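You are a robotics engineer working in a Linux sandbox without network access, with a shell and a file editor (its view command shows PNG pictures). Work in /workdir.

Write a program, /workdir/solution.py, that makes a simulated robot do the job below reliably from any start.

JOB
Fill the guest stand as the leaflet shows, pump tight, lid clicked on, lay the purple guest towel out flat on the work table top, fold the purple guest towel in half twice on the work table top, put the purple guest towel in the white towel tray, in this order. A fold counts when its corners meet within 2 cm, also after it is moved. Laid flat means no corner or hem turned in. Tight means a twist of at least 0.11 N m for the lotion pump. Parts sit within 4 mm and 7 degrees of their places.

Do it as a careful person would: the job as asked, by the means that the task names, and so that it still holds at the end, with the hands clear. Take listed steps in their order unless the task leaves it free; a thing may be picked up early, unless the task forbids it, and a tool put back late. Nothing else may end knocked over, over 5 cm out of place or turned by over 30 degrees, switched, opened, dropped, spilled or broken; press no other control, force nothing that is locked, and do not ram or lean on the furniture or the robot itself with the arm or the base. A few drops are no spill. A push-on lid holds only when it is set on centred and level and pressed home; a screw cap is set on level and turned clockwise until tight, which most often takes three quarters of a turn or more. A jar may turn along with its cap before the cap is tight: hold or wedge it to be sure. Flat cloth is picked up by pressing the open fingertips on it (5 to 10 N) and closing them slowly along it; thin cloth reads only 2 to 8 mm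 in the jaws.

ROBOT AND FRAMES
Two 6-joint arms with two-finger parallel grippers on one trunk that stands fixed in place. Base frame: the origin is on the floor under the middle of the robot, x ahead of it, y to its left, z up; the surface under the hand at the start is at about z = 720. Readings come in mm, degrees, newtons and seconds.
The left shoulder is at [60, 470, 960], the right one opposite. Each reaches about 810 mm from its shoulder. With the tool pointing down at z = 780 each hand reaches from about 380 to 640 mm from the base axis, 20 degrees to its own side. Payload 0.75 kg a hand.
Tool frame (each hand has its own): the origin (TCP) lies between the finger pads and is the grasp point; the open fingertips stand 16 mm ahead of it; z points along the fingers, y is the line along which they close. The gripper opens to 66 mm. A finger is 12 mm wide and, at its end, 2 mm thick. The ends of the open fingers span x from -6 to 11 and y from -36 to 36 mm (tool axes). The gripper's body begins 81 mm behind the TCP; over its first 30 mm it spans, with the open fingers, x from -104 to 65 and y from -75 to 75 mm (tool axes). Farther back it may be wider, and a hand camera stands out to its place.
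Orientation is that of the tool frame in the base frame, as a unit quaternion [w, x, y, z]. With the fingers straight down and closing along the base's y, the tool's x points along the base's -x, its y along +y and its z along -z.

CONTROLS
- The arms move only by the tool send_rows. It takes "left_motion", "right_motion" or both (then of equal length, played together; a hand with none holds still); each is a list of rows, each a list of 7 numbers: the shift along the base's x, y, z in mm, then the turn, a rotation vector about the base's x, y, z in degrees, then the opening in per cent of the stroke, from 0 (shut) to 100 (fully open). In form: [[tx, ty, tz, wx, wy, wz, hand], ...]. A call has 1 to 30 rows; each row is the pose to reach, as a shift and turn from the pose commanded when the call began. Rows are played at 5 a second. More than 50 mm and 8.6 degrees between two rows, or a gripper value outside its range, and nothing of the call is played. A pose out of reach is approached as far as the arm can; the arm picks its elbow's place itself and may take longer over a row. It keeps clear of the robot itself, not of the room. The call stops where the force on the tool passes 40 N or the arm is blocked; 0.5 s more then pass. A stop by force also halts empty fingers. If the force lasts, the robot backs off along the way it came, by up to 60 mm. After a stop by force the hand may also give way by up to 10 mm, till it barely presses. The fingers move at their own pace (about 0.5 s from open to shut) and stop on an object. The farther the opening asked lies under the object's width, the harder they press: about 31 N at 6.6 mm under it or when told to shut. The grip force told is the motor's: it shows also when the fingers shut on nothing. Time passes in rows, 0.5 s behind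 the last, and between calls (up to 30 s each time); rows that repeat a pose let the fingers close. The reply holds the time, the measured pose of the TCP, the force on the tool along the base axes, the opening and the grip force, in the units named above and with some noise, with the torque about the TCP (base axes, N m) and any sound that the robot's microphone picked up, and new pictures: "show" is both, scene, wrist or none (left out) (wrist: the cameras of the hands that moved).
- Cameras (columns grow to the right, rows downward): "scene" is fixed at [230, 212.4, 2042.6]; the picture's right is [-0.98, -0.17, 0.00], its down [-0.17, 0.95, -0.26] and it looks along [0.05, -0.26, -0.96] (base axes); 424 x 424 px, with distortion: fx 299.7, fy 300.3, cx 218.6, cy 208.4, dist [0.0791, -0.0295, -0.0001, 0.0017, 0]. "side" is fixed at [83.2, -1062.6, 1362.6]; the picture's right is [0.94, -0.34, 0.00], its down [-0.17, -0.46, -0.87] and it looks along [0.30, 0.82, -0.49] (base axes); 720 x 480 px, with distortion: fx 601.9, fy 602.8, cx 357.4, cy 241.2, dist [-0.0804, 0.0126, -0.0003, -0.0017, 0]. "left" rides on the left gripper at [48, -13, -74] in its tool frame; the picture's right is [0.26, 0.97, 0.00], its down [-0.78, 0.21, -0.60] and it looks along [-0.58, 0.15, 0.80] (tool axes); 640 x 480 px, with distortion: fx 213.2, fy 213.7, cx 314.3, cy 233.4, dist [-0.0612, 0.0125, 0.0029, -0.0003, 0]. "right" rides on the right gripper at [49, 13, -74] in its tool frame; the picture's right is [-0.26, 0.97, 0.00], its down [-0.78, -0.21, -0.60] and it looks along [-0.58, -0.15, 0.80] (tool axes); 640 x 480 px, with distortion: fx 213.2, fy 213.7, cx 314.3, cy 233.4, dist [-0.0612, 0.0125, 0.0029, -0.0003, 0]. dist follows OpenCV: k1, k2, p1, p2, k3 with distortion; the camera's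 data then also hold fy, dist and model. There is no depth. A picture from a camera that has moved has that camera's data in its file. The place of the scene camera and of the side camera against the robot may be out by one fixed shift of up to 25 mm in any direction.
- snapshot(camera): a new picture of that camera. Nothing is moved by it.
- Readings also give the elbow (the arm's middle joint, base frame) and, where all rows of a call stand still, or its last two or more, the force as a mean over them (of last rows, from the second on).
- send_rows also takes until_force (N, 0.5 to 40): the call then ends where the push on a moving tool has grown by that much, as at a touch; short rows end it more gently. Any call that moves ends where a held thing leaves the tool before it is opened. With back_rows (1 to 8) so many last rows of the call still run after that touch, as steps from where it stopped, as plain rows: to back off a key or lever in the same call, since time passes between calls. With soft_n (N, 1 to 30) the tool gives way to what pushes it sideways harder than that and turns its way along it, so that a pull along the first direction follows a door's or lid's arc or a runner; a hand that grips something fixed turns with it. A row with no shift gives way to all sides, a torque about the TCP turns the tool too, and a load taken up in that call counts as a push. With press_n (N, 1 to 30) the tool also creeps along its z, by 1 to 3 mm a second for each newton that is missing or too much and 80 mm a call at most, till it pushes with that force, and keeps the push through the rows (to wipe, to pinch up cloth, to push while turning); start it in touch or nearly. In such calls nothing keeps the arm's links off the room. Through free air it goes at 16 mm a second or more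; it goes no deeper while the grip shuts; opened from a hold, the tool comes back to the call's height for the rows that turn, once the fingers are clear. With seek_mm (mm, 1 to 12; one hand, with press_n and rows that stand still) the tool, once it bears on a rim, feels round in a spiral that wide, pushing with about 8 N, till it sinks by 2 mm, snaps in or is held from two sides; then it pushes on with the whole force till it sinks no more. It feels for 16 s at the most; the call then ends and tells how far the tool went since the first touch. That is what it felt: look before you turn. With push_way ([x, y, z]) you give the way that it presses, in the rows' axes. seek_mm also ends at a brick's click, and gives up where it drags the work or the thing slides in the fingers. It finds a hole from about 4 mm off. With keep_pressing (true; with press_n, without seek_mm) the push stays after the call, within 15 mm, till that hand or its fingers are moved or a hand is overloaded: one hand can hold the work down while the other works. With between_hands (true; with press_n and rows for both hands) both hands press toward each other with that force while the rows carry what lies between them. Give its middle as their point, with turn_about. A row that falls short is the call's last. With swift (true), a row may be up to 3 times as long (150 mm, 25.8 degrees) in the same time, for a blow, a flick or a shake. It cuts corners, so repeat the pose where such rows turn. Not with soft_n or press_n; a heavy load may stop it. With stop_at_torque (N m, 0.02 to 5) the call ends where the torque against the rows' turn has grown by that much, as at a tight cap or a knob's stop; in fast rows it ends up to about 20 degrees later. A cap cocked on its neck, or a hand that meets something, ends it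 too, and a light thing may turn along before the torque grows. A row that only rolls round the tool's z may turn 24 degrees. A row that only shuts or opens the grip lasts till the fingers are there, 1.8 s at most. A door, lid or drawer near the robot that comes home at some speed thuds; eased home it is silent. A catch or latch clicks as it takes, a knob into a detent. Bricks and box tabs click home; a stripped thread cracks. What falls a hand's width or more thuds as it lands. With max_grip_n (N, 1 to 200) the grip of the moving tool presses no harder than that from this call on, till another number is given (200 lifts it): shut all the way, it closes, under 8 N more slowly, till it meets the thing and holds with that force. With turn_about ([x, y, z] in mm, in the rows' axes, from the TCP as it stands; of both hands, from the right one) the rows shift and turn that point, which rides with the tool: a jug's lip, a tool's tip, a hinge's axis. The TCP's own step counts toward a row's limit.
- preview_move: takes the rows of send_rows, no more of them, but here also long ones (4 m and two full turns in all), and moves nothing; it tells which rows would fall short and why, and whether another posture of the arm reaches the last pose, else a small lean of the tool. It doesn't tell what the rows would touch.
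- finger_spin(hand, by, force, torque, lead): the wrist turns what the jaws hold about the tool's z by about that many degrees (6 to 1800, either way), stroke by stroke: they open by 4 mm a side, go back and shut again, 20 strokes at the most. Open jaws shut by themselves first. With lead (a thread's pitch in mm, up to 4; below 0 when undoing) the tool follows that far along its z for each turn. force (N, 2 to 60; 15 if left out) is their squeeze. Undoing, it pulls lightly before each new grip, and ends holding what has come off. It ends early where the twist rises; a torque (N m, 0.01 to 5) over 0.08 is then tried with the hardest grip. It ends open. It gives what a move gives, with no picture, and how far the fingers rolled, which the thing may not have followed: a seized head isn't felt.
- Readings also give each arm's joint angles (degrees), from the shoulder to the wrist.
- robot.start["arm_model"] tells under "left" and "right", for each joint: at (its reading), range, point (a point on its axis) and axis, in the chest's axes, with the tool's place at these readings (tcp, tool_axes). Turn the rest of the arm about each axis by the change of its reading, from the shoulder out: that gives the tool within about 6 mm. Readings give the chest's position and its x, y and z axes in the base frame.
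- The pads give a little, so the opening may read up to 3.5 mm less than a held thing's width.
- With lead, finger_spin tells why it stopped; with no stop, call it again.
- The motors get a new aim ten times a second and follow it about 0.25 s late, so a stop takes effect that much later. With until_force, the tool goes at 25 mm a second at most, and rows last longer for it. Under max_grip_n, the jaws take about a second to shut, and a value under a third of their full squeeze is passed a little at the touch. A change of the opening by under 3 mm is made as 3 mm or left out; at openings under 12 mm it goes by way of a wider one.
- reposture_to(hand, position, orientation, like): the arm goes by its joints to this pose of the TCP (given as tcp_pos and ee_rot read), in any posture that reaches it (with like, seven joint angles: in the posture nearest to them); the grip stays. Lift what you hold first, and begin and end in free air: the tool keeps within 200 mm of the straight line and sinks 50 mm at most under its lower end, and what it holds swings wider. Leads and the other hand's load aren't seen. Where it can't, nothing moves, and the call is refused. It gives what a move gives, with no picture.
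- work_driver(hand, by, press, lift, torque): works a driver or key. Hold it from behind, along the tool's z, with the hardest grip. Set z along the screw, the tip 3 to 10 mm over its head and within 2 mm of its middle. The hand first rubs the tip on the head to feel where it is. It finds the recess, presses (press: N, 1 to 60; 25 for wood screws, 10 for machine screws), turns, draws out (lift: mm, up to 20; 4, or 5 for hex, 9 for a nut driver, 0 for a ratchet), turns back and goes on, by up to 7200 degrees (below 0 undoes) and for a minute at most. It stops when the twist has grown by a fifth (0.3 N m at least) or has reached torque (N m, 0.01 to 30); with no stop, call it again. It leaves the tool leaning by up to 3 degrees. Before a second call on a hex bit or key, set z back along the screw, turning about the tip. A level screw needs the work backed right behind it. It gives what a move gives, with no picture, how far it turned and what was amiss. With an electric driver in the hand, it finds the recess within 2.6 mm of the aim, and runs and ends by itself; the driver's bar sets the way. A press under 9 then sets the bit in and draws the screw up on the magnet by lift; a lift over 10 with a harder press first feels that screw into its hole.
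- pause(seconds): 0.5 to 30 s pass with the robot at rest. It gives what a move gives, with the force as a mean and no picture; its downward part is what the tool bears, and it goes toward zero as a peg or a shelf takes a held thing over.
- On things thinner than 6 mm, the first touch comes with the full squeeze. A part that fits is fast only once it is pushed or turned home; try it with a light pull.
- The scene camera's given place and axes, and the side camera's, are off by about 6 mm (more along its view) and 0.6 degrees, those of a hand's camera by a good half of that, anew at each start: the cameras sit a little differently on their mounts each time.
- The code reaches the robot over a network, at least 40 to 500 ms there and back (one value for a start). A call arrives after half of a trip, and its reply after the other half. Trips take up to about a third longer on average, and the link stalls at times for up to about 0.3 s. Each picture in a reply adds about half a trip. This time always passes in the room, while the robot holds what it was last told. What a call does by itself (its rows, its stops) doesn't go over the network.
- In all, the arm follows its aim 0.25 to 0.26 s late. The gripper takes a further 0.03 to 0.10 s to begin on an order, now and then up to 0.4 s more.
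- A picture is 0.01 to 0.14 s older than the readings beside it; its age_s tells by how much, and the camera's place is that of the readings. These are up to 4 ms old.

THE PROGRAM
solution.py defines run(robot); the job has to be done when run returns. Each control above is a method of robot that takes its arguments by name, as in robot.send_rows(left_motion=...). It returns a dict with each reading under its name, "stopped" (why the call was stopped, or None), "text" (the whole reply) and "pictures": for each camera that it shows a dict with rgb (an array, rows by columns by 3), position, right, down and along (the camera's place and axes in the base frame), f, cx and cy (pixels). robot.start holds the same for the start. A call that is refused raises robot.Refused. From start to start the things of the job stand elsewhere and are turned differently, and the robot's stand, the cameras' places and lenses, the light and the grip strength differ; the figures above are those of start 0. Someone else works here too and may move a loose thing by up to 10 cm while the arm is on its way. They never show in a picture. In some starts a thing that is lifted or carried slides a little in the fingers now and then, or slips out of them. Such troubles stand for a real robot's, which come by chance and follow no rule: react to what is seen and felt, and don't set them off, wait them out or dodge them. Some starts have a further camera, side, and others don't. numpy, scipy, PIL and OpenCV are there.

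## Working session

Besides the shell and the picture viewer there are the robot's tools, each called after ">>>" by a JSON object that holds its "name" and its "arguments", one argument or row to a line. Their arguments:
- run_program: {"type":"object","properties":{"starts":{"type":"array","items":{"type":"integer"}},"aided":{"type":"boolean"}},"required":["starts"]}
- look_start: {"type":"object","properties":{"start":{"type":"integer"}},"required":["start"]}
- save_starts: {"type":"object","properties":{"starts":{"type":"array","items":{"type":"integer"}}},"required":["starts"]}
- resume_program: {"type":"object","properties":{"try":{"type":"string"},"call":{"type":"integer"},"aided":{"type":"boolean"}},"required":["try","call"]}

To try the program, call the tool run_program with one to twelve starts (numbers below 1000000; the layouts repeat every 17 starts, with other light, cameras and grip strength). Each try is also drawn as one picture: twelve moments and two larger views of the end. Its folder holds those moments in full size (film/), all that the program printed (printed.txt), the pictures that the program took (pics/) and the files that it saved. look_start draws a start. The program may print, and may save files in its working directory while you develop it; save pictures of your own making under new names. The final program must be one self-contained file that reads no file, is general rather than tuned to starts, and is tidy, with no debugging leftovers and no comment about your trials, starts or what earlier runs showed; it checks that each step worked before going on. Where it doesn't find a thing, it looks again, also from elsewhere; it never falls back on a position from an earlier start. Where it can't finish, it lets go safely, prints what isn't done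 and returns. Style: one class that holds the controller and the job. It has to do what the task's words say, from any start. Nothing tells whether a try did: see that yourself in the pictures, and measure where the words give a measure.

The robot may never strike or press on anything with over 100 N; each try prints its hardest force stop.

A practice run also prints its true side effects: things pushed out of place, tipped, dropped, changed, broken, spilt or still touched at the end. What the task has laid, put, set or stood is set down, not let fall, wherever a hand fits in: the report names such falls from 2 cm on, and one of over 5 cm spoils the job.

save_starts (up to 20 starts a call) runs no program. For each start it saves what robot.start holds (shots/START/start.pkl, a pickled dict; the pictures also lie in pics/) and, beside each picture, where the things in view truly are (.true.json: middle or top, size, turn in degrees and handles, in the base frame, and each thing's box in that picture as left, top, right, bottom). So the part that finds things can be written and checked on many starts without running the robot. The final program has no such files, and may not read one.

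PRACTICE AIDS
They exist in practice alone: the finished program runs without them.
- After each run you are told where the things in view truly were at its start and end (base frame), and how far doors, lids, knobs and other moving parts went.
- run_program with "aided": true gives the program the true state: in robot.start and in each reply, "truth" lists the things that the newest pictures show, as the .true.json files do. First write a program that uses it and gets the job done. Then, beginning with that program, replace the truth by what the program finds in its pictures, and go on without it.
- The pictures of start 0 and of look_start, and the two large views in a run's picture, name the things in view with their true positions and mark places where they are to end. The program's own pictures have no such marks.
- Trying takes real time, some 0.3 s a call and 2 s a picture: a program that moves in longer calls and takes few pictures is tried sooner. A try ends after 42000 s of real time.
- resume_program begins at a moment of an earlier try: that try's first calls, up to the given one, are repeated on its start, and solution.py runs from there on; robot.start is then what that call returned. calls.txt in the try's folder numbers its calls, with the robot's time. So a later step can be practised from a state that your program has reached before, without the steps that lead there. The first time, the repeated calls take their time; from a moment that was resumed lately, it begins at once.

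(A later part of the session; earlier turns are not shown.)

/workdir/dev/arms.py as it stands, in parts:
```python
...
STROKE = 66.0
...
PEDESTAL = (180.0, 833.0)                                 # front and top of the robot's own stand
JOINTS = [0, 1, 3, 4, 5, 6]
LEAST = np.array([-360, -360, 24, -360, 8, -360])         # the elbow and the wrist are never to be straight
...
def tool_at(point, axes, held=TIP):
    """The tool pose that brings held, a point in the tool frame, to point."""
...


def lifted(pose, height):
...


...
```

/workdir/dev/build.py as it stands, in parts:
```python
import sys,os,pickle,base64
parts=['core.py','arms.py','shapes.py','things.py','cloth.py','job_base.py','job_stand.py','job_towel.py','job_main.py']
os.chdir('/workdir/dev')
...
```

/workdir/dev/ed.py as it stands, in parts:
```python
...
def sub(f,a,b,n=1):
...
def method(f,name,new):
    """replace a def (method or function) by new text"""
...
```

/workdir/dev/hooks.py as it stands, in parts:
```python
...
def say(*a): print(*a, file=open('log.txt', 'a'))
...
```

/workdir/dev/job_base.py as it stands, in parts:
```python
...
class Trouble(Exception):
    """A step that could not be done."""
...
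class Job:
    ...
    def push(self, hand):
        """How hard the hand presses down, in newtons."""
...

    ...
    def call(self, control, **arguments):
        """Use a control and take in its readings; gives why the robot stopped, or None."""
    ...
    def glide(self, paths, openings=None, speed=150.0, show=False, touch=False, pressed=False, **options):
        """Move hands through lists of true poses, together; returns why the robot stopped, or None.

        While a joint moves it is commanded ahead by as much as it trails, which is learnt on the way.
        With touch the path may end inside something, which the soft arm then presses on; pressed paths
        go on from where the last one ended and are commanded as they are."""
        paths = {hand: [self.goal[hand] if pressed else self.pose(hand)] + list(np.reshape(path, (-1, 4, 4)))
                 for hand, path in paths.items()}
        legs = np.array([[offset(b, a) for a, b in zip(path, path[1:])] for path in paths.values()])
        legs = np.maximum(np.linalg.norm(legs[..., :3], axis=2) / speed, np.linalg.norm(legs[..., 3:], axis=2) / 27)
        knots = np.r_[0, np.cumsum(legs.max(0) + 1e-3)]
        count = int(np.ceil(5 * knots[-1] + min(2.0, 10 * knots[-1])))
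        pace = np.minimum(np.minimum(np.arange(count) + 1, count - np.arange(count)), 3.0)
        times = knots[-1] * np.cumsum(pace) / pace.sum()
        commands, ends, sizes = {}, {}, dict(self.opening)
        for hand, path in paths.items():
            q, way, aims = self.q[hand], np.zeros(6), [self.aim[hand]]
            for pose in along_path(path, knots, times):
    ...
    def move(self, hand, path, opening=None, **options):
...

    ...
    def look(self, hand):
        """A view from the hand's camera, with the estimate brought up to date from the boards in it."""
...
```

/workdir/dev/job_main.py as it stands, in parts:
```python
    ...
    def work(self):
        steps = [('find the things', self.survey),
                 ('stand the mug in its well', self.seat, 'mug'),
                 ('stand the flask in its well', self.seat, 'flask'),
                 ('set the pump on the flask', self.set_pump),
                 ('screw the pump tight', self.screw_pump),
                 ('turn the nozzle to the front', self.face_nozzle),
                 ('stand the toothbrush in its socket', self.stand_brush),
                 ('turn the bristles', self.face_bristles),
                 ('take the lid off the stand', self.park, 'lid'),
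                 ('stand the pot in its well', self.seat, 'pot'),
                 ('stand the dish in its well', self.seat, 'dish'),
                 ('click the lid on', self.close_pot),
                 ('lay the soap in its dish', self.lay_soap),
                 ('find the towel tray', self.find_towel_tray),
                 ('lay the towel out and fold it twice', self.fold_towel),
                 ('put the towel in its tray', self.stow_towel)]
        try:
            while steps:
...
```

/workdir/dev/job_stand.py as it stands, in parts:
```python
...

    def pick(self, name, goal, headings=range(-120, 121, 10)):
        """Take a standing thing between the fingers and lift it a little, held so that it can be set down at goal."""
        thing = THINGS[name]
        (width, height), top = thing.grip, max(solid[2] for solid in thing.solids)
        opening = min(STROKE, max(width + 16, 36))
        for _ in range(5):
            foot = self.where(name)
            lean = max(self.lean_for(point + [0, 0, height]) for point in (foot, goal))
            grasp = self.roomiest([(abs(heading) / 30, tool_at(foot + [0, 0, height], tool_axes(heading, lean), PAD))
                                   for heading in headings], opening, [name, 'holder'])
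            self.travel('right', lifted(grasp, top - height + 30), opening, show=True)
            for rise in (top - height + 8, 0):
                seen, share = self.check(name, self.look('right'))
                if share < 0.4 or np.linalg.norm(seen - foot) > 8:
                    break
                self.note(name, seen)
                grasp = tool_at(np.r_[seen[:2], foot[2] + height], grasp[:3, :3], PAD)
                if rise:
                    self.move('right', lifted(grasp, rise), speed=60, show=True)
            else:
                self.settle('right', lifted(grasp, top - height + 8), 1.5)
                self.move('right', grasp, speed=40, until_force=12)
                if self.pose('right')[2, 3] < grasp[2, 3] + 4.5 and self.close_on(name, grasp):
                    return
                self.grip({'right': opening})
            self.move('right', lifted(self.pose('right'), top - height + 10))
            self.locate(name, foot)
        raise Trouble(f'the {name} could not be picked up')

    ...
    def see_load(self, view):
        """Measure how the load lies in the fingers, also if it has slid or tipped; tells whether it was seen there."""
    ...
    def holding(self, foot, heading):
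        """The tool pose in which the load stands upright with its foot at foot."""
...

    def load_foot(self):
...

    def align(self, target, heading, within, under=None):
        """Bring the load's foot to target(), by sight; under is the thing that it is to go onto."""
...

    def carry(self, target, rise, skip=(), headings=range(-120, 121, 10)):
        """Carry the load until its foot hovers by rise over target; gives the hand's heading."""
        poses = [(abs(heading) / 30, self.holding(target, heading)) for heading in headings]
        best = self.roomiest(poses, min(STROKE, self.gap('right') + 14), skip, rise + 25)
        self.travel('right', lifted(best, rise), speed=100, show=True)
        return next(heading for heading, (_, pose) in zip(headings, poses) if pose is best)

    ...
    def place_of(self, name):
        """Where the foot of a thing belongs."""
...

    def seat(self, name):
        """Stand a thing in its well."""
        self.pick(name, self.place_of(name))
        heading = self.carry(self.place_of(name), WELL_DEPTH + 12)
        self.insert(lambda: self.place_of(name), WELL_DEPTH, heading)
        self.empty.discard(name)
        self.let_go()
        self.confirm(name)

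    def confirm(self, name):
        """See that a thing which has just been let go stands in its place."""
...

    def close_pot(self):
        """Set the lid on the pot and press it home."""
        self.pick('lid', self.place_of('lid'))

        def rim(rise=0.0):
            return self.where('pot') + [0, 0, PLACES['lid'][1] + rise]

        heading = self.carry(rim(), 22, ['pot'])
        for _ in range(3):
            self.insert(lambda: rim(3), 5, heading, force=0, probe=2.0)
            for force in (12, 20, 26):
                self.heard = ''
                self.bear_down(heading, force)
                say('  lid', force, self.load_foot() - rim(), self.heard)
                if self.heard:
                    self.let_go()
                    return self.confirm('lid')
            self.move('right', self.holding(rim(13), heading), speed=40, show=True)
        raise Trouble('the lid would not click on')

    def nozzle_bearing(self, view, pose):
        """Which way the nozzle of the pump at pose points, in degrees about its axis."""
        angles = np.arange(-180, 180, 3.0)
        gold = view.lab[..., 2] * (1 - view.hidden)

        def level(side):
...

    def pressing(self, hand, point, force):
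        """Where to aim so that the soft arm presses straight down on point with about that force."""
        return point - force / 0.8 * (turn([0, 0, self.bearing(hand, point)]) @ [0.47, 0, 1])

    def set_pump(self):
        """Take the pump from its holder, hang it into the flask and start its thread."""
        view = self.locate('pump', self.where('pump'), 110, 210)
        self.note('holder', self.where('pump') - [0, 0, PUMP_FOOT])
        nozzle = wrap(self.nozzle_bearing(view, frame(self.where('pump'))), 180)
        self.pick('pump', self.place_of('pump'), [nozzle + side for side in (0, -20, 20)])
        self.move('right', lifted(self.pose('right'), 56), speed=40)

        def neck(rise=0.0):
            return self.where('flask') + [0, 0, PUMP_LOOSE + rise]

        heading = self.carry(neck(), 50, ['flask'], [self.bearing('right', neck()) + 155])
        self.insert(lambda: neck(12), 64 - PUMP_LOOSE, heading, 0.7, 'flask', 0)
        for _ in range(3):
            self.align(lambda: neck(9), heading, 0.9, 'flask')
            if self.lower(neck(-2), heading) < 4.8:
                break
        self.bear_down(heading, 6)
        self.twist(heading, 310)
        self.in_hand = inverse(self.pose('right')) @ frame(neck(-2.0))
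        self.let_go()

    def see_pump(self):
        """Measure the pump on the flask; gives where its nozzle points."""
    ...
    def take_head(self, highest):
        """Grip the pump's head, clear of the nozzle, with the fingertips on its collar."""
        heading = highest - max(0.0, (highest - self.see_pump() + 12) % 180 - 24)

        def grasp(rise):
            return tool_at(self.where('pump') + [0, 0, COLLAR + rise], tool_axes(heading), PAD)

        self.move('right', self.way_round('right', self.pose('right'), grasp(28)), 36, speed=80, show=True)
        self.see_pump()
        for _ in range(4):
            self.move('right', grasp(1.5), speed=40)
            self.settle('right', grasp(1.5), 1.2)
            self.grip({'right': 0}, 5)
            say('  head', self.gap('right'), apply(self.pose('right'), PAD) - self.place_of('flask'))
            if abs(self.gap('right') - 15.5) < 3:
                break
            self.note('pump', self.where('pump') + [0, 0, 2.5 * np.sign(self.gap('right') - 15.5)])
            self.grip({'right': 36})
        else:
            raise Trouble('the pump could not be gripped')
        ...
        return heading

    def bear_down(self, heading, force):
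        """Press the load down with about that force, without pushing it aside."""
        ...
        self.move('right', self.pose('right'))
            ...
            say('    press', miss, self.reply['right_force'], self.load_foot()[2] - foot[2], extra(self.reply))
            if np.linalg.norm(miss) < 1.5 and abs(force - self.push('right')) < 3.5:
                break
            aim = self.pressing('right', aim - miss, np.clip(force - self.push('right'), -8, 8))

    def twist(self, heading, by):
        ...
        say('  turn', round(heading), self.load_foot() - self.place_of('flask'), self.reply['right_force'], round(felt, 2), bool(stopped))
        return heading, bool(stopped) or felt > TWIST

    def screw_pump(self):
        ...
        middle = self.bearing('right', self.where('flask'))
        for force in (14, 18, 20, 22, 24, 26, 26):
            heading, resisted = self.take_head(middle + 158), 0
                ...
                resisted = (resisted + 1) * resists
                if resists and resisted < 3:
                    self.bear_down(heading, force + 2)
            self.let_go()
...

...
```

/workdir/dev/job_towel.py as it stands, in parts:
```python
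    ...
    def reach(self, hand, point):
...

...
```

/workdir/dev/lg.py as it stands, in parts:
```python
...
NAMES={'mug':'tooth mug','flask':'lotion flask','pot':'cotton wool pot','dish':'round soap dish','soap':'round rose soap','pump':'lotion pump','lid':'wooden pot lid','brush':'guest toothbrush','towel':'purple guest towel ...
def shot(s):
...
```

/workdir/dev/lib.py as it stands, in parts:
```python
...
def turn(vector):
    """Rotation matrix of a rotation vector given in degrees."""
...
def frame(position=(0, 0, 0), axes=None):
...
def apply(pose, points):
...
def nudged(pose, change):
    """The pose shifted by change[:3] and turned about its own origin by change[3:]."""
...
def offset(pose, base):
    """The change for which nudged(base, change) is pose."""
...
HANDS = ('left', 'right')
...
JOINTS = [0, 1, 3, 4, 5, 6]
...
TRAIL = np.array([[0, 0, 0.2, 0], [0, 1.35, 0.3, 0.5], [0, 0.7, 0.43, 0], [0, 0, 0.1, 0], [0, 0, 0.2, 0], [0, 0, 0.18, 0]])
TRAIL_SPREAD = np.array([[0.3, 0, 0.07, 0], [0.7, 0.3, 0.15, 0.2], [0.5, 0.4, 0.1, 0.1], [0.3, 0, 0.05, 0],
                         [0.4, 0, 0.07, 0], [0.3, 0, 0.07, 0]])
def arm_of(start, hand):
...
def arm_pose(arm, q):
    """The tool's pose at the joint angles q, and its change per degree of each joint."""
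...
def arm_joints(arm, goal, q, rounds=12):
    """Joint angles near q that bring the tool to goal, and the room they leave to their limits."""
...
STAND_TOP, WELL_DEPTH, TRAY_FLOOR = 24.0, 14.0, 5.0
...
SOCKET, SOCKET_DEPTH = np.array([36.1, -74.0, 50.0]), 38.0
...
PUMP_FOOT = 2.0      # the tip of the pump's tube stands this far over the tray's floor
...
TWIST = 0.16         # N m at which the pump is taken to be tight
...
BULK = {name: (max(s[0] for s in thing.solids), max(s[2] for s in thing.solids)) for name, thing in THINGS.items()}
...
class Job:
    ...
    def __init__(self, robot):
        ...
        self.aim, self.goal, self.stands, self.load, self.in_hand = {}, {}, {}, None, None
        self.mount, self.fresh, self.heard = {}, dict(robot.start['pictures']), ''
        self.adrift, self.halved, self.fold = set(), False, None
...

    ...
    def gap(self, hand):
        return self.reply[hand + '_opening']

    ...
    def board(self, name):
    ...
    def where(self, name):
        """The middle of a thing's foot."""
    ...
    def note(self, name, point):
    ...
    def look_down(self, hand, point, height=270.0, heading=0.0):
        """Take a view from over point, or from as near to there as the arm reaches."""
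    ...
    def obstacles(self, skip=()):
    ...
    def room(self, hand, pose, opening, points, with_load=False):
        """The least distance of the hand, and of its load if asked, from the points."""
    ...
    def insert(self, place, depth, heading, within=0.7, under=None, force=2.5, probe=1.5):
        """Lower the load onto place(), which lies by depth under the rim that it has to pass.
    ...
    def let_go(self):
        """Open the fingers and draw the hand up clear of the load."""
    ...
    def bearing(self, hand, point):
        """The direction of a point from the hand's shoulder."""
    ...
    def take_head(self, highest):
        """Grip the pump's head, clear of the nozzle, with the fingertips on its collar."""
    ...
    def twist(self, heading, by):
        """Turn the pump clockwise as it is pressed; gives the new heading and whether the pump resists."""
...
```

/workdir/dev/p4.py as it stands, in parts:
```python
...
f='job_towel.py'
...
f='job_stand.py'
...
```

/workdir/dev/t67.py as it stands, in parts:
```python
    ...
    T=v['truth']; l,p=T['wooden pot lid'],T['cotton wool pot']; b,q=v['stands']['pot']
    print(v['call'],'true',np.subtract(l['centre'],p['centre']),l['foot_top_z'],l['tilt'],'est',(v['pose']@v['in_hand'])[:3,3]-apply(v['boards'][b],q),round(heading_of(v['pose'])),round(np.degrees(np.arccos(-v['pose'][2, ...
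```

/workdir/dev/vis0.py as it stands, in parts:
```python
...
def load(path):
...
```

```bash
cd /workdir/dev; cat > t70.py <<'E'
from lib import *
import pickle,glob,os
np.set_printoptions(suppress=True,precision=2,linewidth=200)
for d in sorted(glob.glob('../runs/049_*')+glob.glob('../runs/021_*')+glob.glob('../runs/051_*')+glob.glob('../runs/046_*')):
    if not os.path.exists(d+'/log.pkl'): continue
    L=pickle.load(open(d+'/log.pkl','rb')); arm=arm_of(L['start'],'right'); prev=None; X=[];Y=[]
    for l in L['log']:
        r=l['reply']
        if 'right_tcp_pos' not in r: continue
        w,x,y,z=r['right_ee_rot']; T=frame(r['right_tcp_pos'],Rotation.from_quat([x,y,z,w]).as_matrix())
        q=arm_joints(arm,T,np.array(r['right_joint angles'])[JOINTS])[0]; Jm=arm_pose(arm,q)[1]
        tau=np.degrees(Jm[:3]).T@np.array(r['right_force'])/1000+Jm[3:].T@np.array(r['right_wrist_torque'])
        if prev is not None and 'right_motion' in l['args'] and not r['stopped']:
            m=np.array(l['args']['right_motion'][-1][:6])
            if 3<np.linalg.norm(m[:3])<35 and np.linalg.norm(m[3:])<3:
                dq=np.linalg.solve(Jm,m); X.append(dq-(q-prev[0])); Y.append(tau-prev[1])
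        prev=q,tau
    X,Y=np.array(X),np.array(Y); k=-(X*Y).sum(0)/(X*X).sum(0)
    print(d[8:],len(X),'K Nm/deg',k,'res',(Y+k*X).std(0)[:5],'range',np.abs(X).max(0)[:5])
E
python t70.py
```

```text
021_start10 92 K Nm/deg [ 0.32  3.12  1.29 -0.03  0.54  0.03] res [0.42 2.   2.47 0.14 1.45] range [0.28 2.62 1.59 1.46 1.17]
021_start13 22 K Nm/deg [-0.79  4.14  3.73  0.37  0.4   0.01] res [0.29 1.63 1.81 0.11 0.69] range [0.23 0.91 0.73 0.47 0.66]
046_start10 40 K Nm/deg [0.91 3.12 2.26 0.13 0.48 0.05] res [0.41 2.2  2.22 0.24 1.23] range [1.21 2.05 1.21 1.43 0.99]
046_start13 37 K Nm/deg [0.73 3.64 2.83 0.31 1.59 0.07] res [0.33 1.48 1.18 0.12 0.72] range [0.63 1.77 1.   0.65 0.76]
046_start16 95 K Nm/deg [1.09 2.91 0.22 0.21 1.29 0.06] res [0.37 1.82 2.11 0.16 1.46] range [0.81 2.08 5.99 0.58 3.01]
046_start8 21 K Nm/deg [1.38 4.12 1.45 1.15 0.62 0.08] res [0.39 1.   1.71 0.18 0.68] range [0.62 1.78 0.9  0.46 0.73]
049_start23 220 K Nm/deg [0.34 3.61 2.3  0.01 1.76 0.09] res [0.36 1.45 1.64 0.16 0.95] range [0.37 2.05 1.55 3.64 0.94]
049_start30 123 K Nm/deg [0.67 4.7  4.04 0.24 0.49 0.06] res [0.38 1.63 1.11 0.21 0.72] range [0.54 2.76 1.97 1.42 1.32]
051_start18 47 K Nm/deg [0.36 3.1  2.96 0.02 1.06 0.02] res [0.26 1.12 0.9  0.09 0.57] range [0.48 1.1  0.66 2.06 0.82]
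051_start22 6 K Nm/deg [ 1.07  2.85 -0.25  1.    1.48 -0.09] res [0.31 0.61 0.49 0.08 0.47] range [0.22 0.84 0.33 0.13 0.45]
051_start23 35 K Nm/deg [0.62 3.56 2.25 0.03 1.31 0.1 ] res [0.48 1.39 1.35 0.16 0.75] range [0.48 1.2  0.57 1.2  0.77]
051_start26 43 K Nm/deg [ 1.56  1.1   2.17 -0.01  0.69  0.05] res [0.32 1.12 1.09 0.12 0.53] range [0.36 0.83 0.6  1.45 0.58]
051_start27 45 K Nm/deg [1.06 0.55 0.82 0.03 1.27 0.04] res [0.39 1.49 1.87 0.14 1.05] range [0.45 0.7  0.74 1.61 0.83]
051_start3 43 K Nm/deg [ 1.2   2.07  2.72 -0.08  0.93  0.05] res [0.32 1.08 1.44 0.14 0.84] range [0.45 1.12 0.72 0.89 0.89]
```

```bash
cd /workdir/dev; cat t53.py | head -24; python ed.py shapes.py hand_boxes room_between hand_points; python ed.py things.py brush_guesses | head -20; python t65.py 049_start30:$(grep "== take the lid" ../runs/049_start30/log.txt | grep -o '([0-9]*)' | tr -d '()' | awk '{print $1":"$1+16}') | cut -c1-170
```

```text
from lg import *
import lib; lib.say=print
np.set_printoptions(suppress=True,precision=0)
def staged(s):
    J,T=shot(s)
    for b in BOARDS:
        t=T.get(NAMES[b]) or T['guest towel tray']; J.state[J.part[b]]=[*t.get('centre',t.get('top'))[:2],t['yaw']+90]; J.known.add(b)
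    for n in ('mug','flask','pump','pot','dish','lid','soap'): J.note(n,J.place_of(n))
    J.note('socket', apply(J.board('stand'), SOCKET * [1, 1, 0])); J.note('brush',J.where('socket')+[0,0,12])
    return J,T
def ln(g): return None if g is None else (round(heading_of(g)),round(np.degrees(np.arccos(-g[2,2]))))
if __name__=='__main__':
  for s in range(9,17):
    J,T=staged(s); near,gap=J.free_band(); out=[]
    for h in HANDS:
        c=SimpleNamespace(point=near+[SHORT,SIDE[h]*LONG/2],edges=np.array([[-1.,0],[0,-SIDE[h]]]),inward=unit([-1,-SIDE[h]]),angle=90,flaw=2)
        out.append(ln(J.cloth_grasp(h,c.point+[-12,-11*SIDE[h]],-90*SIDE[h],5)))
    w=J.top_of('white tray',5); lim=w[np.abs(w[:,0]-near[0]-70)<85,1].min(initial=400); tt=T['work table top']
    print(s,near,round(gap),out,'tray',J.state[J.part['white tray']],'lim',round(lim),'blue x',round(J.top_of('blue tray')[:,0].min()),{k:tt[k] for k in tt if k in('top','size','yaw','centre')})
def brush_guesses(view, level):
    """The likeliest pose of the lying brush at that level, with its head either way."""
    cell = 2.5
    x, y = np.meshgrid(np.arange(150, 700, cell), np.arange(-680, -100, cell), indexing='ij')
    pixels = project(view.pic, view.cam, np.stack([x, y, level + 0 * x], -1))
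    votes = sample((tint_likeness(view, THINGS['brush'].tint) - 0.4) * (1 - view.hidden), pixels, cv2.BORDER_CONSTANT)
    u, v = np.meshgrid(*[np.arange(-36, 37) * cell] * 2, indexing='ij')
    found = []
    for yaw in range(0, 180, 4):
        c, s = np.cos(np.radians(yaw)), np.sin(np.radians(yaw))
        out = np.maximum(np.abs(c * u + s * v) - 77, np.abs(c * v - s * u) - 5)
        kernel = np.where(out < 0, 1.0, np.where((out > 3) & (out < 10), -0.6, 0)).astype(np.float32)
        score = cv2.filter2D(votes, -1, kernel, borderType=cv2.BORDER_CONSTANT)
        best = np.unravel_index(score.argmax(), score.shape)
        found.append((score[best], x[best], y[best], yaw))
    _, x, y, yaw = max(found)
    return [frame([x, y, level], turn([0, 0, yaw + back]) @ turn([0, 90, 0])) @ frame([0, 0, -77]) for back in (0, 180)]

049_start30:296:312
296 r 20 [  3.  -8.   9.   4.  -3. -88.  45.] -> [ 499. -567.  932.] [-12.  20.  87.  -2.  72.  -9.] 
297 r 12 [ -62.   24. -128.    5.  -15.   32.   55.] -> [ 435. -542.  809.] [-17.  17. 122.  24.  32. -67.] 
298 r 5 [ -6.  -1. -21.  -1.   0.  -0.  55.] -> [ 430. -542.  788.] [-17.  20. 124.  26.  27. -70.] 
299 r 4 [-2. -1.  2. -0.  0. -0. 55.] -> [ 427. -543.  789.] [-17.  19. 125.  26.  26. -69.] 
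300 r 3 [-1. -1.  1. -0.  0. -0. 55.] -> [ 426. -543.  790.] [-17.  19. 125.  26.  27. -69.] 
301 r 2 [-0. -1.  0. -0.  0. -0. 55.] -> [ 426. -545.  790.] [-17.  19. 124.  24.  27. -68.] 
302 r 6 [  1.   1. -19.   0.  -0.  -0.  55.] -> [ 428. -544.  774.] [-17.  22. 124.  28.  24. -71.] 
303 r 3 [-1.  0. -1.  0.  0. -0. 55.] -> [ 428. -544.  774.] [-17.  22. 124.  28.  24. -72.] 
304 r 3 [-1. -0. -1. -0.  0. -0. 55.] -> [ 428. -544.  774.] [-17.  22. 124.  28.  24. -71.] 
305 r 6 [0. 0. 0. 0. 0. 0. 2.] -> [ 429. -544.  774.] [-17.  22. 124.  28.  24. -71.] 
306 r 20 [-103.   38.  -10.    3.   -7.  -81.    2.] -> [ 323. -506.  764.] [  4.  14. 150. -82.  17. 137.] 
307 r 6 [ 6.  5. -0.  2. -2.  0.  2.] -> [ 329. -503.  764.] [  4.  14. 150. -89.  15. 144.] 
308 r 8 [ 2.  4. -9.  1. -0.  1.  2.] -> [ 337. -502.  758.] [   4.   16.  149. -101.   15.  156.] 
309 r 2 [27. -8. 12. -1. -8. -3.  2.] -> [ 357. -506.  767.] [   4.   16.  149. -118.   18.  175.] 
310 r 5 [ 0.  0.  0.  0.  0.  0. 40.] -> [ 358. -506.  767.] [   4.   16.  149. -117.   19.  175.] 
311 r 5 [20. -5. 39. -1. -7. -2. 40.] -> [ 358. -507.  767.] [   4.   16.  149. -116.   18.  174.] ['right hande arm can: row 1 (row 1: joint 6 at its end (1 is at the sh
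312 r 19 [-69. -42.  28. -16.  13.  89.  69.] -> [ 340. -520.  805.] [  -9.    2.  154. -156.    5.  170.] ['right hande arm can: row 9 (row 9: joint 6 at its end (1 is aTraceback (most recent call last):
  File "/workdir/dev/ed.py", line 14, in <module>
    import sys; show(sys.argv[1],*sys.argv[2:])
                ~~~~^^^^^^^^^^^^^^^^^^^^^^^^^^^
  File "/workdir/dev/ed.py", line 12, in show
    for name in names: print(re.search(r'^( *)def %s\(.*?(?=\n+\1(?:def |# ---|@)|\n\n\n|\Z)'%name,s,re.S|re.M).group(0)+'\n')
                             ^^^^^^^^^^^^^^^^^^^^^^^^^^^^^^^^^^^^^^^^^^^^^^^^^^^^^^^^^^^^^^^^^^^^^^^^^^^^^^^^^^^^^^^^
AttributeError: 'NoneType' object has no attribute 'group'
```

```bash
cd /workdir/dev; grep -n -A22 "^def hand_boxes" *.py | grep -v "^lib" | cut -d- -f3- | cut -c1-190 | head -30; cat > dry.py <<'E'
"""kinematic dry run of the stand steps: python dry.py starts..."""
from lg import *
import lib,sys,time
lib.say=lambda *a:None; lib.rel=lambda *a:''; lib.extra=lambda r:''; lib.TRAIL[:]=0; lib.TRAIL_SPREAD[:]=0
lib.fit_round=lambda thing,view,pose,spread,*a,**k:(pose,np.eye(6),1.0); lib.tint_share=lambda *a:1
np.set_printoptions(suppress=True,precision=0,linewidth=200)
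class Mock:
    class Refused(Exception): pass
    def __init__(s,start):
        s.start=start; s.r=dict(start); s.arm={h:arm_of(start,h) for h in HANDS}; s.q={h:s.arm[h]['at'] for h in HANDS}; s.log=[]; s.trace=[]; s.width=0; s.turned=0; s.t=0
    def reply(s,stopped=None,text=''):
        r=dict(s.r); r['stopped']=stopped; r['text']=text; r['pictures']={}; s.log.append(1); r['time']=s.t
        for h in HANDS:
            T=arm_pose(s.arm[h],s.q[h])[0]; x,y,z,w=Rotation.from_matrix(T[:3,:3]).as_quat(); r[h+'_tcp_pos']=list(T[:3,3]); r[h+'_ee_rot']=[w,x,y,z]; r[h+'_joint angles']=list(np.insert(s.q[h],2,0))
        return r
    def send_rows(s,**k):
        J=s.J
        for h in HANDS:
            m=k.get(h+'_motion')
            if m is None: continue
            assert 1<=len(m)<=30 and all(0<=a[6]<=100 for a in m); T0=arm_pose(s.arm[h],s.q[h])[0]; last=T0
            for a in m:
                T=nudged(T0,np.array(a[:6])); d=offset(T,last); assert np.linalg.norm(d[:3])<=50 and np.linalg.norm(d[3:])<=8.6,d; last=T
                s.q[h],room=arm_joints(s.arm[h],T,s.q[h])
                if h=='right': s.trace.append([*s.q[h],room,J.room(h,T,max(a[6]*.66,s.width if J.load else 0),J.obstacles(s.skip)),np.degrees(np.arccos(-T[2,2].clip(-1,1)))])
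            s.r[h+'_opening']=max(m[-1][6]*.66,s.width)
        s.t+=len(m)/5+.8
        return s.reply(*(('sank','heard: snap') if 'seek_mm' in k else ()))
def dry(st,shift={},stop=None):
    J0,T=shot(st); m=Mock(J0.robot.start); J=m.J=J0; J.robot=m
    for b in ('stand','blue tray'):
        t=T[NAMES[b]]; J.state[J.part[b]]=np.add([*t['centre'][:2],t['yaw']+90],shift.get(b,0)); J.known.add(b)
    for n in ('mug','flask','pump','pot','dish','lid','soap'):
        t=T[NAMES[n]]; J.note(n,np.array([*t['centre'][:2],t['foot_top_z'][0]])+shift.get(n,0))
    J.note('socket', apply(J.board('stand'), SOCKET * [1, 1, 0])); J.note('holder', J.where('pump') - [0, 0, PUMP_FOOT])
    t=T[NAMES['brush']]; lying=frame([*t['centre'][:2],740],turn([0,0,t['yaw']-90])@turn([0,90,0]))@frame([0,0,-77])
    J.look=lambda h:SimpleNamespace(covered=None); J.find_brush=lambda:(J.look_down('right',J.board('blue tray')[:3,3],220) and lying,np.eye(6))
    def search(n,v,p,s): J.note(n,p); return True
    J.search=search; J.nozzle_bearing=lambda *a:176.0; B=iter([-60,-90,-90]); lib.fit_brush_head=lambda *a:(np.zeros(2),next(B),1)
    lower=J.lower
    def low(foot,heading,*a): return lower(foot,heading,*a)
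    J.bear_down=lambda *a,**k:None
    def screw():
        mid=J.bearing('right',J.where('flask')); h=J.take_head(mid+158); J.twist(h,h-mid+158); J.let_go()
    out=[]
    for nm,w,skip,f,*a in (('mug',49.5,['mug'],J.seat,'mug'),('flask',40.5,['flask'],J.seat,'flask'),('pump',25,['pump','holder','flask'],J.set_pump),('screw',15.5,['pump','flask'],screw),('park',11.5,['lid'],J.park,'lid'),('brush',10.5,['brush'],J.stand_brush),('brist',5,['brush'],J.face_bristles),('pot',44.5,['pot'],J.seat,'pot'),('dish',56.5,['dish'],J.seat,'dish'),('lid',11.5,['lid','pot'],J.close_pot),('soap',41.5,['soap','dish'],J.lay_soap)):
        m.trace=[]; m.width=w; m.skip=skip; t0=time.process_time(); s0=m.t
        if nm==stop: return J
        try: f(*a)
        except Trouble as e: out.append(f'{nm} FAIL {e}'); J.load=None; continue
        tr=np.array(m.trace); bad=[f'{k}{v:.0f}' for k,v,b in (('p',tr[:,4].min(),tr[:,4].min()<18),('j4=',np.abs(tr[:,3]).max(),np.abs(tr[:,3]).max()>50),('lim',tr[:,6].min(),tr[:,6].min()<3),('clr',tr[:,7].min(),tr[:,7].min()<3),('L',tr[-1,8],tr[-1,8]>4),('cpu',time.process_time()-t0,time.process_time()-t0>6)) if b]
        if bad: out.append(nm+':'+','.join(bad))
    print(st,round(m.t),' | '.join(out),flush=True)
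if __name__=='__main__':
    for st in sys.argv[1:] or range(17): dry(int(st))
E
export OMP_NUM_THREADS=1 OPENBLAS_NUM_THREADS=1; (python dry.py 0 1 2 3 4 5 6 7 8 > /tmp/a.txt 2>&1 &); python dry.py 9 10 11 12 13 14 15 16; sleep 25; cat /tmp/a.txt
```

```text
things.py:190:def hand_boxes(hand, opening):
    """Boxes, as lowest and highest corners in the tool frame, that hold the fingers, the body and the cameras."""
    side = 1 if hand == 'right' else -1
    boxes = [((-32, -76, -112), (32, 76, -79)), ((-106, -25, -140), (0, 25, -79)), ((-40, -40, -220), (40, 40, -112)),
             ((25, 13 * side - 17, -110), (67, 13 * side + 17, -60))]
    for back, front, inner, outer, low, high in ((-6, 11, 0, 4.5, 8, 16), (-9, 12, 0, 8.5, 0, 8), (-14, 16, 1.5, 17, -20, 0),
                                                 (-23, 22, 3.5, 27, -45, -20), (-27, 27, 6, 29, -66, -45), (-27, 27, 0, 42, -80, -66)):
        boxes += [((back, opening / 2 + inner, low), (front, opening / 2 + outer, high)),
                  ((back, -opening / 2 - outer, low), (front, -opening / 2 - inner, high))]
    return np.array(boxes, float)


def hand_points(hand, pose):
    """Points all over a hand at pose."""
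    shares = np.array(np.meshgrid(*[(0, 0.5, 1)] * 3)).reshape(3, -1).T
    return apply(pose, np.concatenate([low + shares * (high - low) for low, high in hand_boxes(hand, 30)[:10]]))


def surface_of(cylinders):
    """Points on upright cylinders (x, y, radius, foot, top)."""
    rings = [ring((x, y, z), radius, 16)[:, 0] for x, y, radius, foot, top in cylinders
             for z in np.linspace(foot, top, int(2 + (top - foot) / 12))]
    return np.concatenate(rings + [ring((x, y, top), radius / 2, 6)[:, 0] for x, y, radius, _, top in cylinders])
Traceback (most recent call last):
  File "/workdir/dev/dry.py", line 55, in <module>
    for st in sys.argv[1:] or range(17): dry(int(st))
                                         ~~~^^^^^^^^^
  File "/workdir/dev/dry.py", line 49, in dry
    try: f(*a)
         ~^^^^
  File "/workdir/dev/lib.py", line 1652, in face_bristles
    lean, bearing = self.see_bristles()
                    ~~~~~~~~~~~~~~~~~^^
  File "/workdir/dev/lib.py", line 1642, in see_bristles
    self.travel('right', self.over_brush(heading, 30), 30, show=True)
                         ~~~~~~~~~~~~~~~^^^^^^^^^^^^^
  File "/workdir/dev/lib.py", line 1637, in over_brush
    return tool_at(self.where('brush') + np.r_[shift, BULK['brush'][1] + rise], tool_axes(heading), TIP + [ahead, 0, 0])
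                   ~~~~~~~~~~^^^^^^^^^
  File "/workdir/dev/lib.py", line 1025, in where
    board, point = self.stands[name]
                   ~~~~~~~~~~~^^^^^^
KeyError: 'brush'Traceback (most recent call last):
  File "/workdir/dev/dry.py", line 55, in <module>
    for st in sys.argv[1:] or range(17): dry(int(st))
                                         ~~~^^^^^^^^^
  File "/workdir/dev/dry.py", line 49, in dry
    try: f(*a)
         ~^^^^
  File "/workdir/dev/lib.py", line 1652, in face_bristles
    lean, bearing = self.see_bristles()
                    ~~~~~~~~~~~~~~~~~^^
  File "/workdir/dev/lib.py", line 1642, in see_bristles
    self.travel('right', self.over_brush(heading, 30), 30, show=True)
                         ~~~~~~~~~~~~~~~^^^^^^^^^^^^^
  File "/workdir/dev/lib.py", line 1637, in over_brush
    return tool_at(self.where('brush') + np.r_[shift, BULK['brush'][1] + rise], tool_axes(heading), TIP + [ahead, 0, 0])
                   ~~~~~~~~~~^^^^^^^^^
  File "/workdir/dev/lib.py", line 1025, in where
    board, point = self.stands[name]
                   ~~~~~~~~~~~^^^^^^
KeyError: 'brush'
```

```bash
cd /workdir/dev; cat > sp.py <<'E'
import sys,re,glob
# screw summary: per stroke: forces, felt torques, pump-flask relative turn
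for d in sorted(glob.glob('../runs/%s_*'%sys.argv[1])):
    t=open(d+'/log.txt').read()
    if '== screw' not in t: continue
    t=t[t.index('== screw'):]; t=t[:t.index('== turn the noz')] if '== turn the noz' in t else t; out=[]; last=None
    for l in t.split('\n'):
        m=re.search(r'TRUE pump \[.* (\d+)\.\] tilt (\d+) yaw (\S+) TRUE flask .* yaw (\S+)',l)
        if m:
            c=(float(m[3]),float(m[4]))
            if last and c!=last: out.append('=>pump %.0f flask %.0f z%s |'%((last[0]-c[0]+10)%360-10,(last[1]-c[1]+10)%360-10,m[1]))
            last=c
        m=re.search(r'turn .*, (\S+)\] (\S+) (\w+)',l)
        if m: out.append('%.0fN/%.0f%s'%(float(m[1]),100*float(m[2]),'S' if m[3]=='True' else ''))
    print(d.split('_')[-1],' '.join(out)[:520])
E
python sp.py 049
```

```text
start17 
start18 10N/-0 10N/6 13N/1 12N/3 =>pump 193 flask 1 z45 | 13N/6 17N/7 17N/4 15N/10 =>pump 178 flask 1 z44 | 20N/12 19N/20 6N/-10S 6N/-9S =>pump 97 flask 10 z43 |
start21 13N/3 16N/9 12N/-3 13N/12 =>pump 194 flask 2 z46 | 13N/4 15N/7 14N/4 14N/4 =>pump 180 flask 1 z45 | 17N/9 17N/8 16N/8 17N/7 =>pump 181 flask 3 z43 |
start22 11N/10 14N/8 13N/3 14N/8 =>pump 195 flask 3 z45 | 19N/1 20N/7 20N/7 21N/7 =>pump 182 flask 6 z44 | 25N/5 5N/0S 5N/-8S 4N/-10S =>pump 76 flask -1 z43 | 3N/-0S 3N/-10S 2N/-4S =>pump 20 flask 18 z43 |
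start23 9N/1 9N/3 9N/-2 8N/-3 =>pump 193 flask 2 z46 | 15N/5 18N/-0 14N/0 16N/2 =>pump 181 flask 1 z45 | 18N/4 18N/5 18N/3 19N/-2 =>pump 179 flask 2 z43 | 4N/-6S 4N/-3S 5N/-8S =>pump 41 flask -5 z43 |
start24 
start26 9N/1 12N/6 13N/8 9N/2 =>pump 193 flask 1 z46 | 18N/8 20N/10 17N/1 18N/4 =>pump 182 flask 3 z45 | 21N/10 20N/8 20N/5 20N/4 =>pump 181 flask 4 z43 | 6N/-10S 5N/-12S 5N/-9S =>pump 24 flask -1 z43 |
start27 8N/5 11N/1 12N/4 11N/3 =>pump 195 flask 2 z45 | 13N/7 17N/6 17N/6 15N/5 =>pump 179 flask 1 z44 | 16N/4 16N/21 3N/-5S 4N/-5S =>pump 107 flask 13 z43 |
start30 10N/1 10N/3 13N/4 12N/6 =>pump 191 flask 5 z47 | 26N/0 6N/3S 18N/-3 20N/6 =>pump 174 flask 2 z45 | 21N/5 23N/9 25N/3 25N/2 =>pump 186 flask 2 z44 | 24N/9 24N/12 28N/33 4N/18 =>pump 143 flask 72 z43 | 7N/-3S 2N/7 8N/19 9N/21 5N/3 6N/7 =>pump 214 flask 214 z43 | 1N/0 1N/6 8N/12 8N/11 =>pump 181 flask 181 z43 | 1N/6 3N/-2S 8N/15 8N/10 =>pump 175 flask 175 z43 | 3N/-3S 5N/-7S 3N/-10S =>pump 10 flask 10 z43 |
start33 14N/5 15N/4 16N/4 13N/-0 =>pump 194 flask 5 z45 | 14N/5 17N/3 16N/-1 15N/3 =>pump 178 flask 1 z44 | 16N/3 17N/15 14N/7 14N/9 =>pump 158 flask 81 z43 | 4N/-6S 6N/-11S 6N/-11S =>pump 11 flask 11 z43 |
```

```bash
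cd /workdir/dev; python - <<'E'
import re,glob,json
for d in sorted(glob.glob('../runs/049_*')):
    t=open(d+'/log.txt').read()
    if '== screw' not in t: continue
    t=t[t.index('== screw'):]; t=t[:t.index('== turn the noz')] if '== turn the noz' in t else t
    s=int(d.split('start')[-1])%17
    j=json.load(open(f'../shots/{s}/pics/000_scene.true.json')); j=j if isinstance(j,list) else j['things']; c=[x for x in j if x['name']=='guest stand'][0]['centre']
    r=((c[0]+30-60)**2+(c[1]+70+470)**2)**.5
    print(d[-2:],round(r),[[float(x) for x in re.findall(r'press .*?\[.*?\] \[.*, (\S+)\] ',b.split('turn')[0])] for b in t.split('  head')[1:] if 'press' in b][:4])
E
```

```text
17 503 []
18 503 [[14.8], [17.1], [19.1]]
21 455 [[17.0], [22.3, 15.1], [24.6, 17.4]]
22 455 [[16.6], [20.8, 16.4, 17.3], [26.8, 12.5, 26.3], [29.4, 16.1, 25.1]]
23 551 [[11.2], [12.0, 16.4], [15.7, 19.2], [17.8, 20.0]]
24 551 []
26 503 [[12.1], [19.1], [18.6], [23.8]]
27 578 [[11.7], [13.2, 16.1], [14.3, 17.1]]
30 433 [[17.9, 12.4], [27.7, 10.2, 26.2], [31.9, 14.1, 26.3], [36.9, 16.8, 27.6]]
33 566 [[12.2, 13.5, 11.2], [13.5, 16.7], [14.5, 17.8], [18.7]]
```

```bash
cd /workdir/dev; grep -n "pressing" job_towel.py; python ed.py job_towel.py pinch put_down stand_by
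```

```text
110:        aim = self.pressing(hand, grasp[:3, 3] + [0, 0, 2], force * (self.reach(hand, grasp[:3, 3]) / 480) ** 1.5)
    def pinch(self, hand, grasp, opening, force, rise=12.0):
        """Press the open fingertips on the cloth, close them along it and lift; gives the thickness held.

        The farther the arm reaches, the softer it is."""
        self.move(hand, self.way_round(hand, self.pose(hand), lifted(grasp, rise + 35)) + [lifted(grasp, rise + 2)], opening, speed=80)
        self.settle(hand, lifted(grasp, rise), 3.0, 2)
        aim = self.pressing(hand, grasp[:3, 3] + [0, 0, 2], force * (self.reach(hand, grasp[:3, 3]) / 480) ** 1.5)
        self.move(hand, frame(aim, grasp[:3, :3]), speed=20, touch=True, show=True)
        say('  pressed', hand, round(heading_of(grasp)), round(np.degrees(np.arccos(-grasp[2, 2]))), self.tips(hand) - apply(grasp, TIP), self.reply[hand + '_force'])
        self.grip({hand: 0}, int(opening / 4.4))
        self.move(hand, lifted(self.pose(hand), 20), speed=40, show=True)
        say('  closed', self.gap(hand))
        return self.gap(hand)

    def put_down(self):
        """Lower whatever cloth the hands hold onto the table, and let go of it."""
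        shut, near = [hand for hand in HANDS if self.opening[hand] == 0], self.towel_place()
        high = {hand: np.r_[np.clip(self.tips(hand)[:2] - near, [50, -140], [120, 140]) + near, TABLE + 30]
                for hand in shut if self.gap(hand) > THIN and self.tips(hand)[2] > TABLE + 50}
        if high:
            self.glide({hand: self.aloft(hand, high[hand], self.heading(hand)) for hand in high}, speed=60)
        for hand in shut:
            self.grip({hand: 45})
            self.move(hand, lifted(self.pose(hand), 80))

    def stand_by(self, hand):
        goal = tool_at([330, 360 * SIDE[hand], TABLE + 260], tool_axes())
        if np.linalg.norm(offset(goal, self.pose(hand))) > 20:
            self.travel(hand, goal, STROKE)
```

```bash
cd /workdir/dev; python - <<'E'
from ed import *
f='job_stand.py'
sub('job_towel.py',"force * (self.reach(hand, grasp[:3, 3]) / 480) ** 1.5)","force)")
sub('job_towel.py','''gives the thickness held.

        The farther the arm reaches, the softer it is."""''','gives the thickness held."""')
method(f,'pressing','''
    def pressing(self, hand, point, force):
        """Where to aim so that the arm presses straight down on point with about that force; it is softer at long reach."""
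        stiffness = 0.8 * (490 / np.clip(self.reach(hand, point), 390, 620)) ** 2.2
        return point - force / stiffness * (turn([0, 0, self.bearing(hand, point)]) @ [0.47, 0, 1])
''')
sub(f,"def pick(self, name, goal, headings=range(-120, 121, 10)):","def pick(self, name, goal, headings=HEADINGS):")
sub(f,"[(abs(heading) / 30, tool_at(foot","[(abs(heading - headings[0]) / 30, tool_at(foot")
sub(f,"skip=(), headings=range(-120, 121, 10)):","skip=(), headings=HEADINGS):")
sub('arms.py',"JOINTS = [0","HEADINGS = sorted(range(-120, 121, 10), key=abs)          # the ways that a hand may face, the best first\nJOINTS = [0")
sub(f,"[nozzle + side for side in (0, -20, 20)]","[nozzle + side for side in (30, 15, 0, -20)]")
method(f,'insert','''
    def hook(self, rim, heading, side):
        """Tip the load, lower its near side past a rim, draw it against that, which centres it, and level it.

        side is 1 for a cap that goes over the rim and -1 for a foot that goes into it."""
        out, left = turn([0, 0, self.bearing('right', rim)])[:, :2].T

        def pose(shift, rise, force, tilt):
            foot = self.pressing('right', rim + side * shift * out + [0, 0, rise], force)
            return tool_at(foot, turn(-tilt * left) @ self.holding(foot, heading)[:3, :3], self.in_hand[:3, 3])

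        self.move('right', [pose(-4, 7, 0, 8), pose(-4, -1, 2.5, 8)], speed=25, touch=True)
        self.move('right', pose(2, -2.5, 2.5, 8), speed=15, touch=True)
        self.move('right', pose(1.5, -5.5, 2.5, -1), speed=10, touch=True, show=True)
        self.see_load(self.look('right'))

    def insert(self, place, depth, heading, within=0.7, under=None, force=2.5, probe=1.5, straight=8):
        """Lower the load onto place(), which lies by depth under the rim that it has to pass.

        The camera tells distance poorly, so further tries lie by probe nearer and farther;
        after so many straight tries the load is hooked in."""
        for count, shift in enumerate((0, -1, 1, 0, -2, 2, -1, 1)[:straight + 4]):
            def seat(rise=0.0):
                return place() + (count < straight) * shift * probe * turn([0, 0, heading])[:, 0] + [0, 0, rise]

            if count < straight:
                self.align(lambda: seat(depth + 4), heading, within, under)
                self.lower(seat(max(-2, depth - 8)), heading)
            else:
                self.align(lambda: seat(depth + 7), heading, 1.2)
                self.hook(seat(depth), heading, -1)
            say('  lowered', self.load_foot()[2] - seat(depth - 8)[2], self.load_foot() - seat(), self.reply['right_force'])
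            if self.load_foot()[2] < seat(depth - 3.5)[2]:
                self.lower(self.pressing('right', seat(), force), heading)
                say('  seated', self.load_foot() - seat(), self.reply['right_force'])
                if self.load_foot()[2] < seat(min(5, depth / 2))[2]:
                    return
            self.move('right', lifted(self.pose('right'), seat(depth + 7)[2] - self.load_foot()[2]), speed=40, show=True)
        raise Trouble(f'the {self.load} would not go into its place')
''')
sub(f,"self.insert(lambda: self.place_of(name), WELL_DEPTH, heading)","self.insert(lambda: self.place_of(name), WELL_DEPTH, heading, straight=0 if name == 'dish' else 1)")
method(f,'close_pot','''
    def close_pot(self):
        """Set the lid on the pot and press it until it clicks."""
        self.pick('lid', self.place_of('lid'))

        def rim(rise=0.0):
            return self.where('pot') + [0, 0, BULK['pot'][1] + rise]

        heading, self.heard = self.carry(rim(), 14, ['pot']), ''
        for force in (14, 18, 22, 26):
            self.align(lambda: rim(7), heading, 1.2)
            self.hook(rim(), heading, 1)
            say('  lowered', self.load_foot()[2] - rim(-8)[2], self.load_foot() - rim(), self.heard)
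            if 'snap' not in self.heard:
                self.call('send_rows', right_motion=[[0.0] * 6 + [self.opening['right'] * 100 / STROKE]] * 5, press_n=force, seek_mm=6)
                say('  lid', force, self.load_foot() - rim(), self.heard)
            if 'snap' not in self.heard and self.load_foot()[2] < rim(-4)[2]:
                self.bear_down(heading, force + 6)
                say('  lid', force + 6, self.load_foot() - rim(), self.heard)
            if 'snap' in self.heard:
                self.let_go()
                return self.confirm('lid')
            self.move('right', lifted(self.pose('right'), 30), speed=40, show=True)
        raise Trouble('the lid would not click on')
''')
sub(f,"(highest - self.see_pump() + 12) % 180 - 24)","(highest - self.see_pump() + 24) % 180 - 48)")
sub(f,"return heading, bool(stopped) or felt > TWIST","return heading, 'torque' in (stopped or '') or felt > TWIST")
sub(f,"for force in (14, 18, 20, 22, 24, 26, 26):","for force in (11, 20, 21, 22, 23, 24):")
sub(f,"self.bear_down(heading, force + 2)","self.bear_down(heading, force)")
sub(f,"                if resists and resisted < 3:\n","                if resisted < 3 and self.push('right') < force - 5:\n")
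sub(f,"np.clip(force - self.push('right'), -8, 8))","np.clip(force - self.push('right'), -3, 8))")
sub(f,"abs(force - self.push('right')) < 3.5","-3 < self.push('right') - force < 6")
sub('job_base.py',"axis=2) / 27)","axis=2) / 36)")
sub('job_main.py',"""                 ('take the lid off the stand', self.park, 'lid'),
""","")
sub('job_main.py',"""                 ('stand the toothbrush in""","""                 ('take the lid off the stand', self.park, 'lid'),
                 ('stand the toothbrush in""")
sub('dry.py',"J.load=None; continue","J.load=None; break")
E
grep -h STOP ../runs/049_start18/log.txt | head -1 | cut -c1-200; python ed.py job_towel.py reach; python build.py; python dry.py 0 13
```

```text
  STOP 111 stopped in row 3 (right hand): the torque grew by the amount asked; the commanded pose is now the measured one ['stopped in row 3 (right hand): the torque grew by the amount asked; the comm
    def reach(self, hand, point):
        return np.linalg.norm(point[..., :2] - self.arm[hand]['points'][0][:2], axis=-1)

0 218 brush FAIL the pot could not be picked up
13 218 brush FAIL the pot could not be picked up
```

```bash
cd /workdir/dev; for s in 18 23 26 27 30; do awk '/== stand the toothbrush/,/== turn the bri/' ../runs/049_start$s/log.txt | awk '{printf "%s ",$1} END{print ""}'; done; awk '/== stand the toothbrush/,/== take the lid/' ../runs/049_start23/log.txt | sed 's/  */ /g' | cut -c1-140
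```

```text
== brush load brush brush brush closed load load load load load load load load aligned lowered seated == 
== brush load brush brush brush closed load load load load load aligned lowered seated == 
== brush load brush brush brush closed load load load load load load load aligned lowered seated == 
== brush load brush brush brush closed load load load load load aligned lowered seated == 
== brush load brush brush brush closed load load load load load load load load load aligned lowered load load load load load aligned lowered seated == 
== stand the toothbrush in its socket (141) 412.1
 brush 1.0 [ 315.1 -333.1 739.3] [ 1.2 -57.3 -0.3]
 load 1 0.87 [ 1.7 -0.1 34.7] [-0.3 -0.7]
 brush 1.0 [ 315.2 -332.9 739.1] [ 1.2 -57.3 -0.3]
 brush 0.978494623655914 [ 315.7 -333.4 740.4] [ 1.1 -57.3 -0.8]
 brush 0.989247311827957 [ 315.7 -334. 741.6] [ 1.1 -57.3 -1.4]
 closed 10.6 [54. 0.2 26.8] [54.7 -0. 25.8]
 load 1 0.97 [53.8 0.1 27.1] [69.6 70.7]
 load 1 1.0 [53.7 0.2 27.1] [-32.1 54. ]
 load 1 1.0 [53.6 0.2 27.3] [-0.3 -0.5]
 load 1 0.99 [53.6 0.2 27.4] [ 0.2 -0. ]
 load 1 0.99 [53.5 0.2 27.5] [0.3 0.2]
 aligned 1 [ 0.1 -0.6 -1.2]
 lowered 0.8620464841027342 [ 0.1 -0.1 30.9] [-3.2, 1.1, -1.6]
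 seated [0.9 0.1 0.4] [0.1, 0.0, -1.4]
== turn the bristles (171) 567.2
 bristles [-1.5 3. ] 78.75 0.9381244 TRUE brush [ 36. -69. 10.] tilt 1 yaw 85.0
 gap 3.9
 bristles [-3.2 -5.5] -77.75 0.93142533 TRUE brush [ 35. -81. 9.] tilt 3 yaw -90.0
 gap 3.9
 bristles [ 1.8 -4.5] -79.0 0.9041466 TRUE brush [ 38. -81. 10.] tilt 2 yaw -90.0
 gap 4.5
 bristles [-2. 1.5] -75.25 0.9387517 TRUE brush [ 36. -77. 10.] tilt 0 yaw -90.0
== take the lid off the stand (213) 721.3
```

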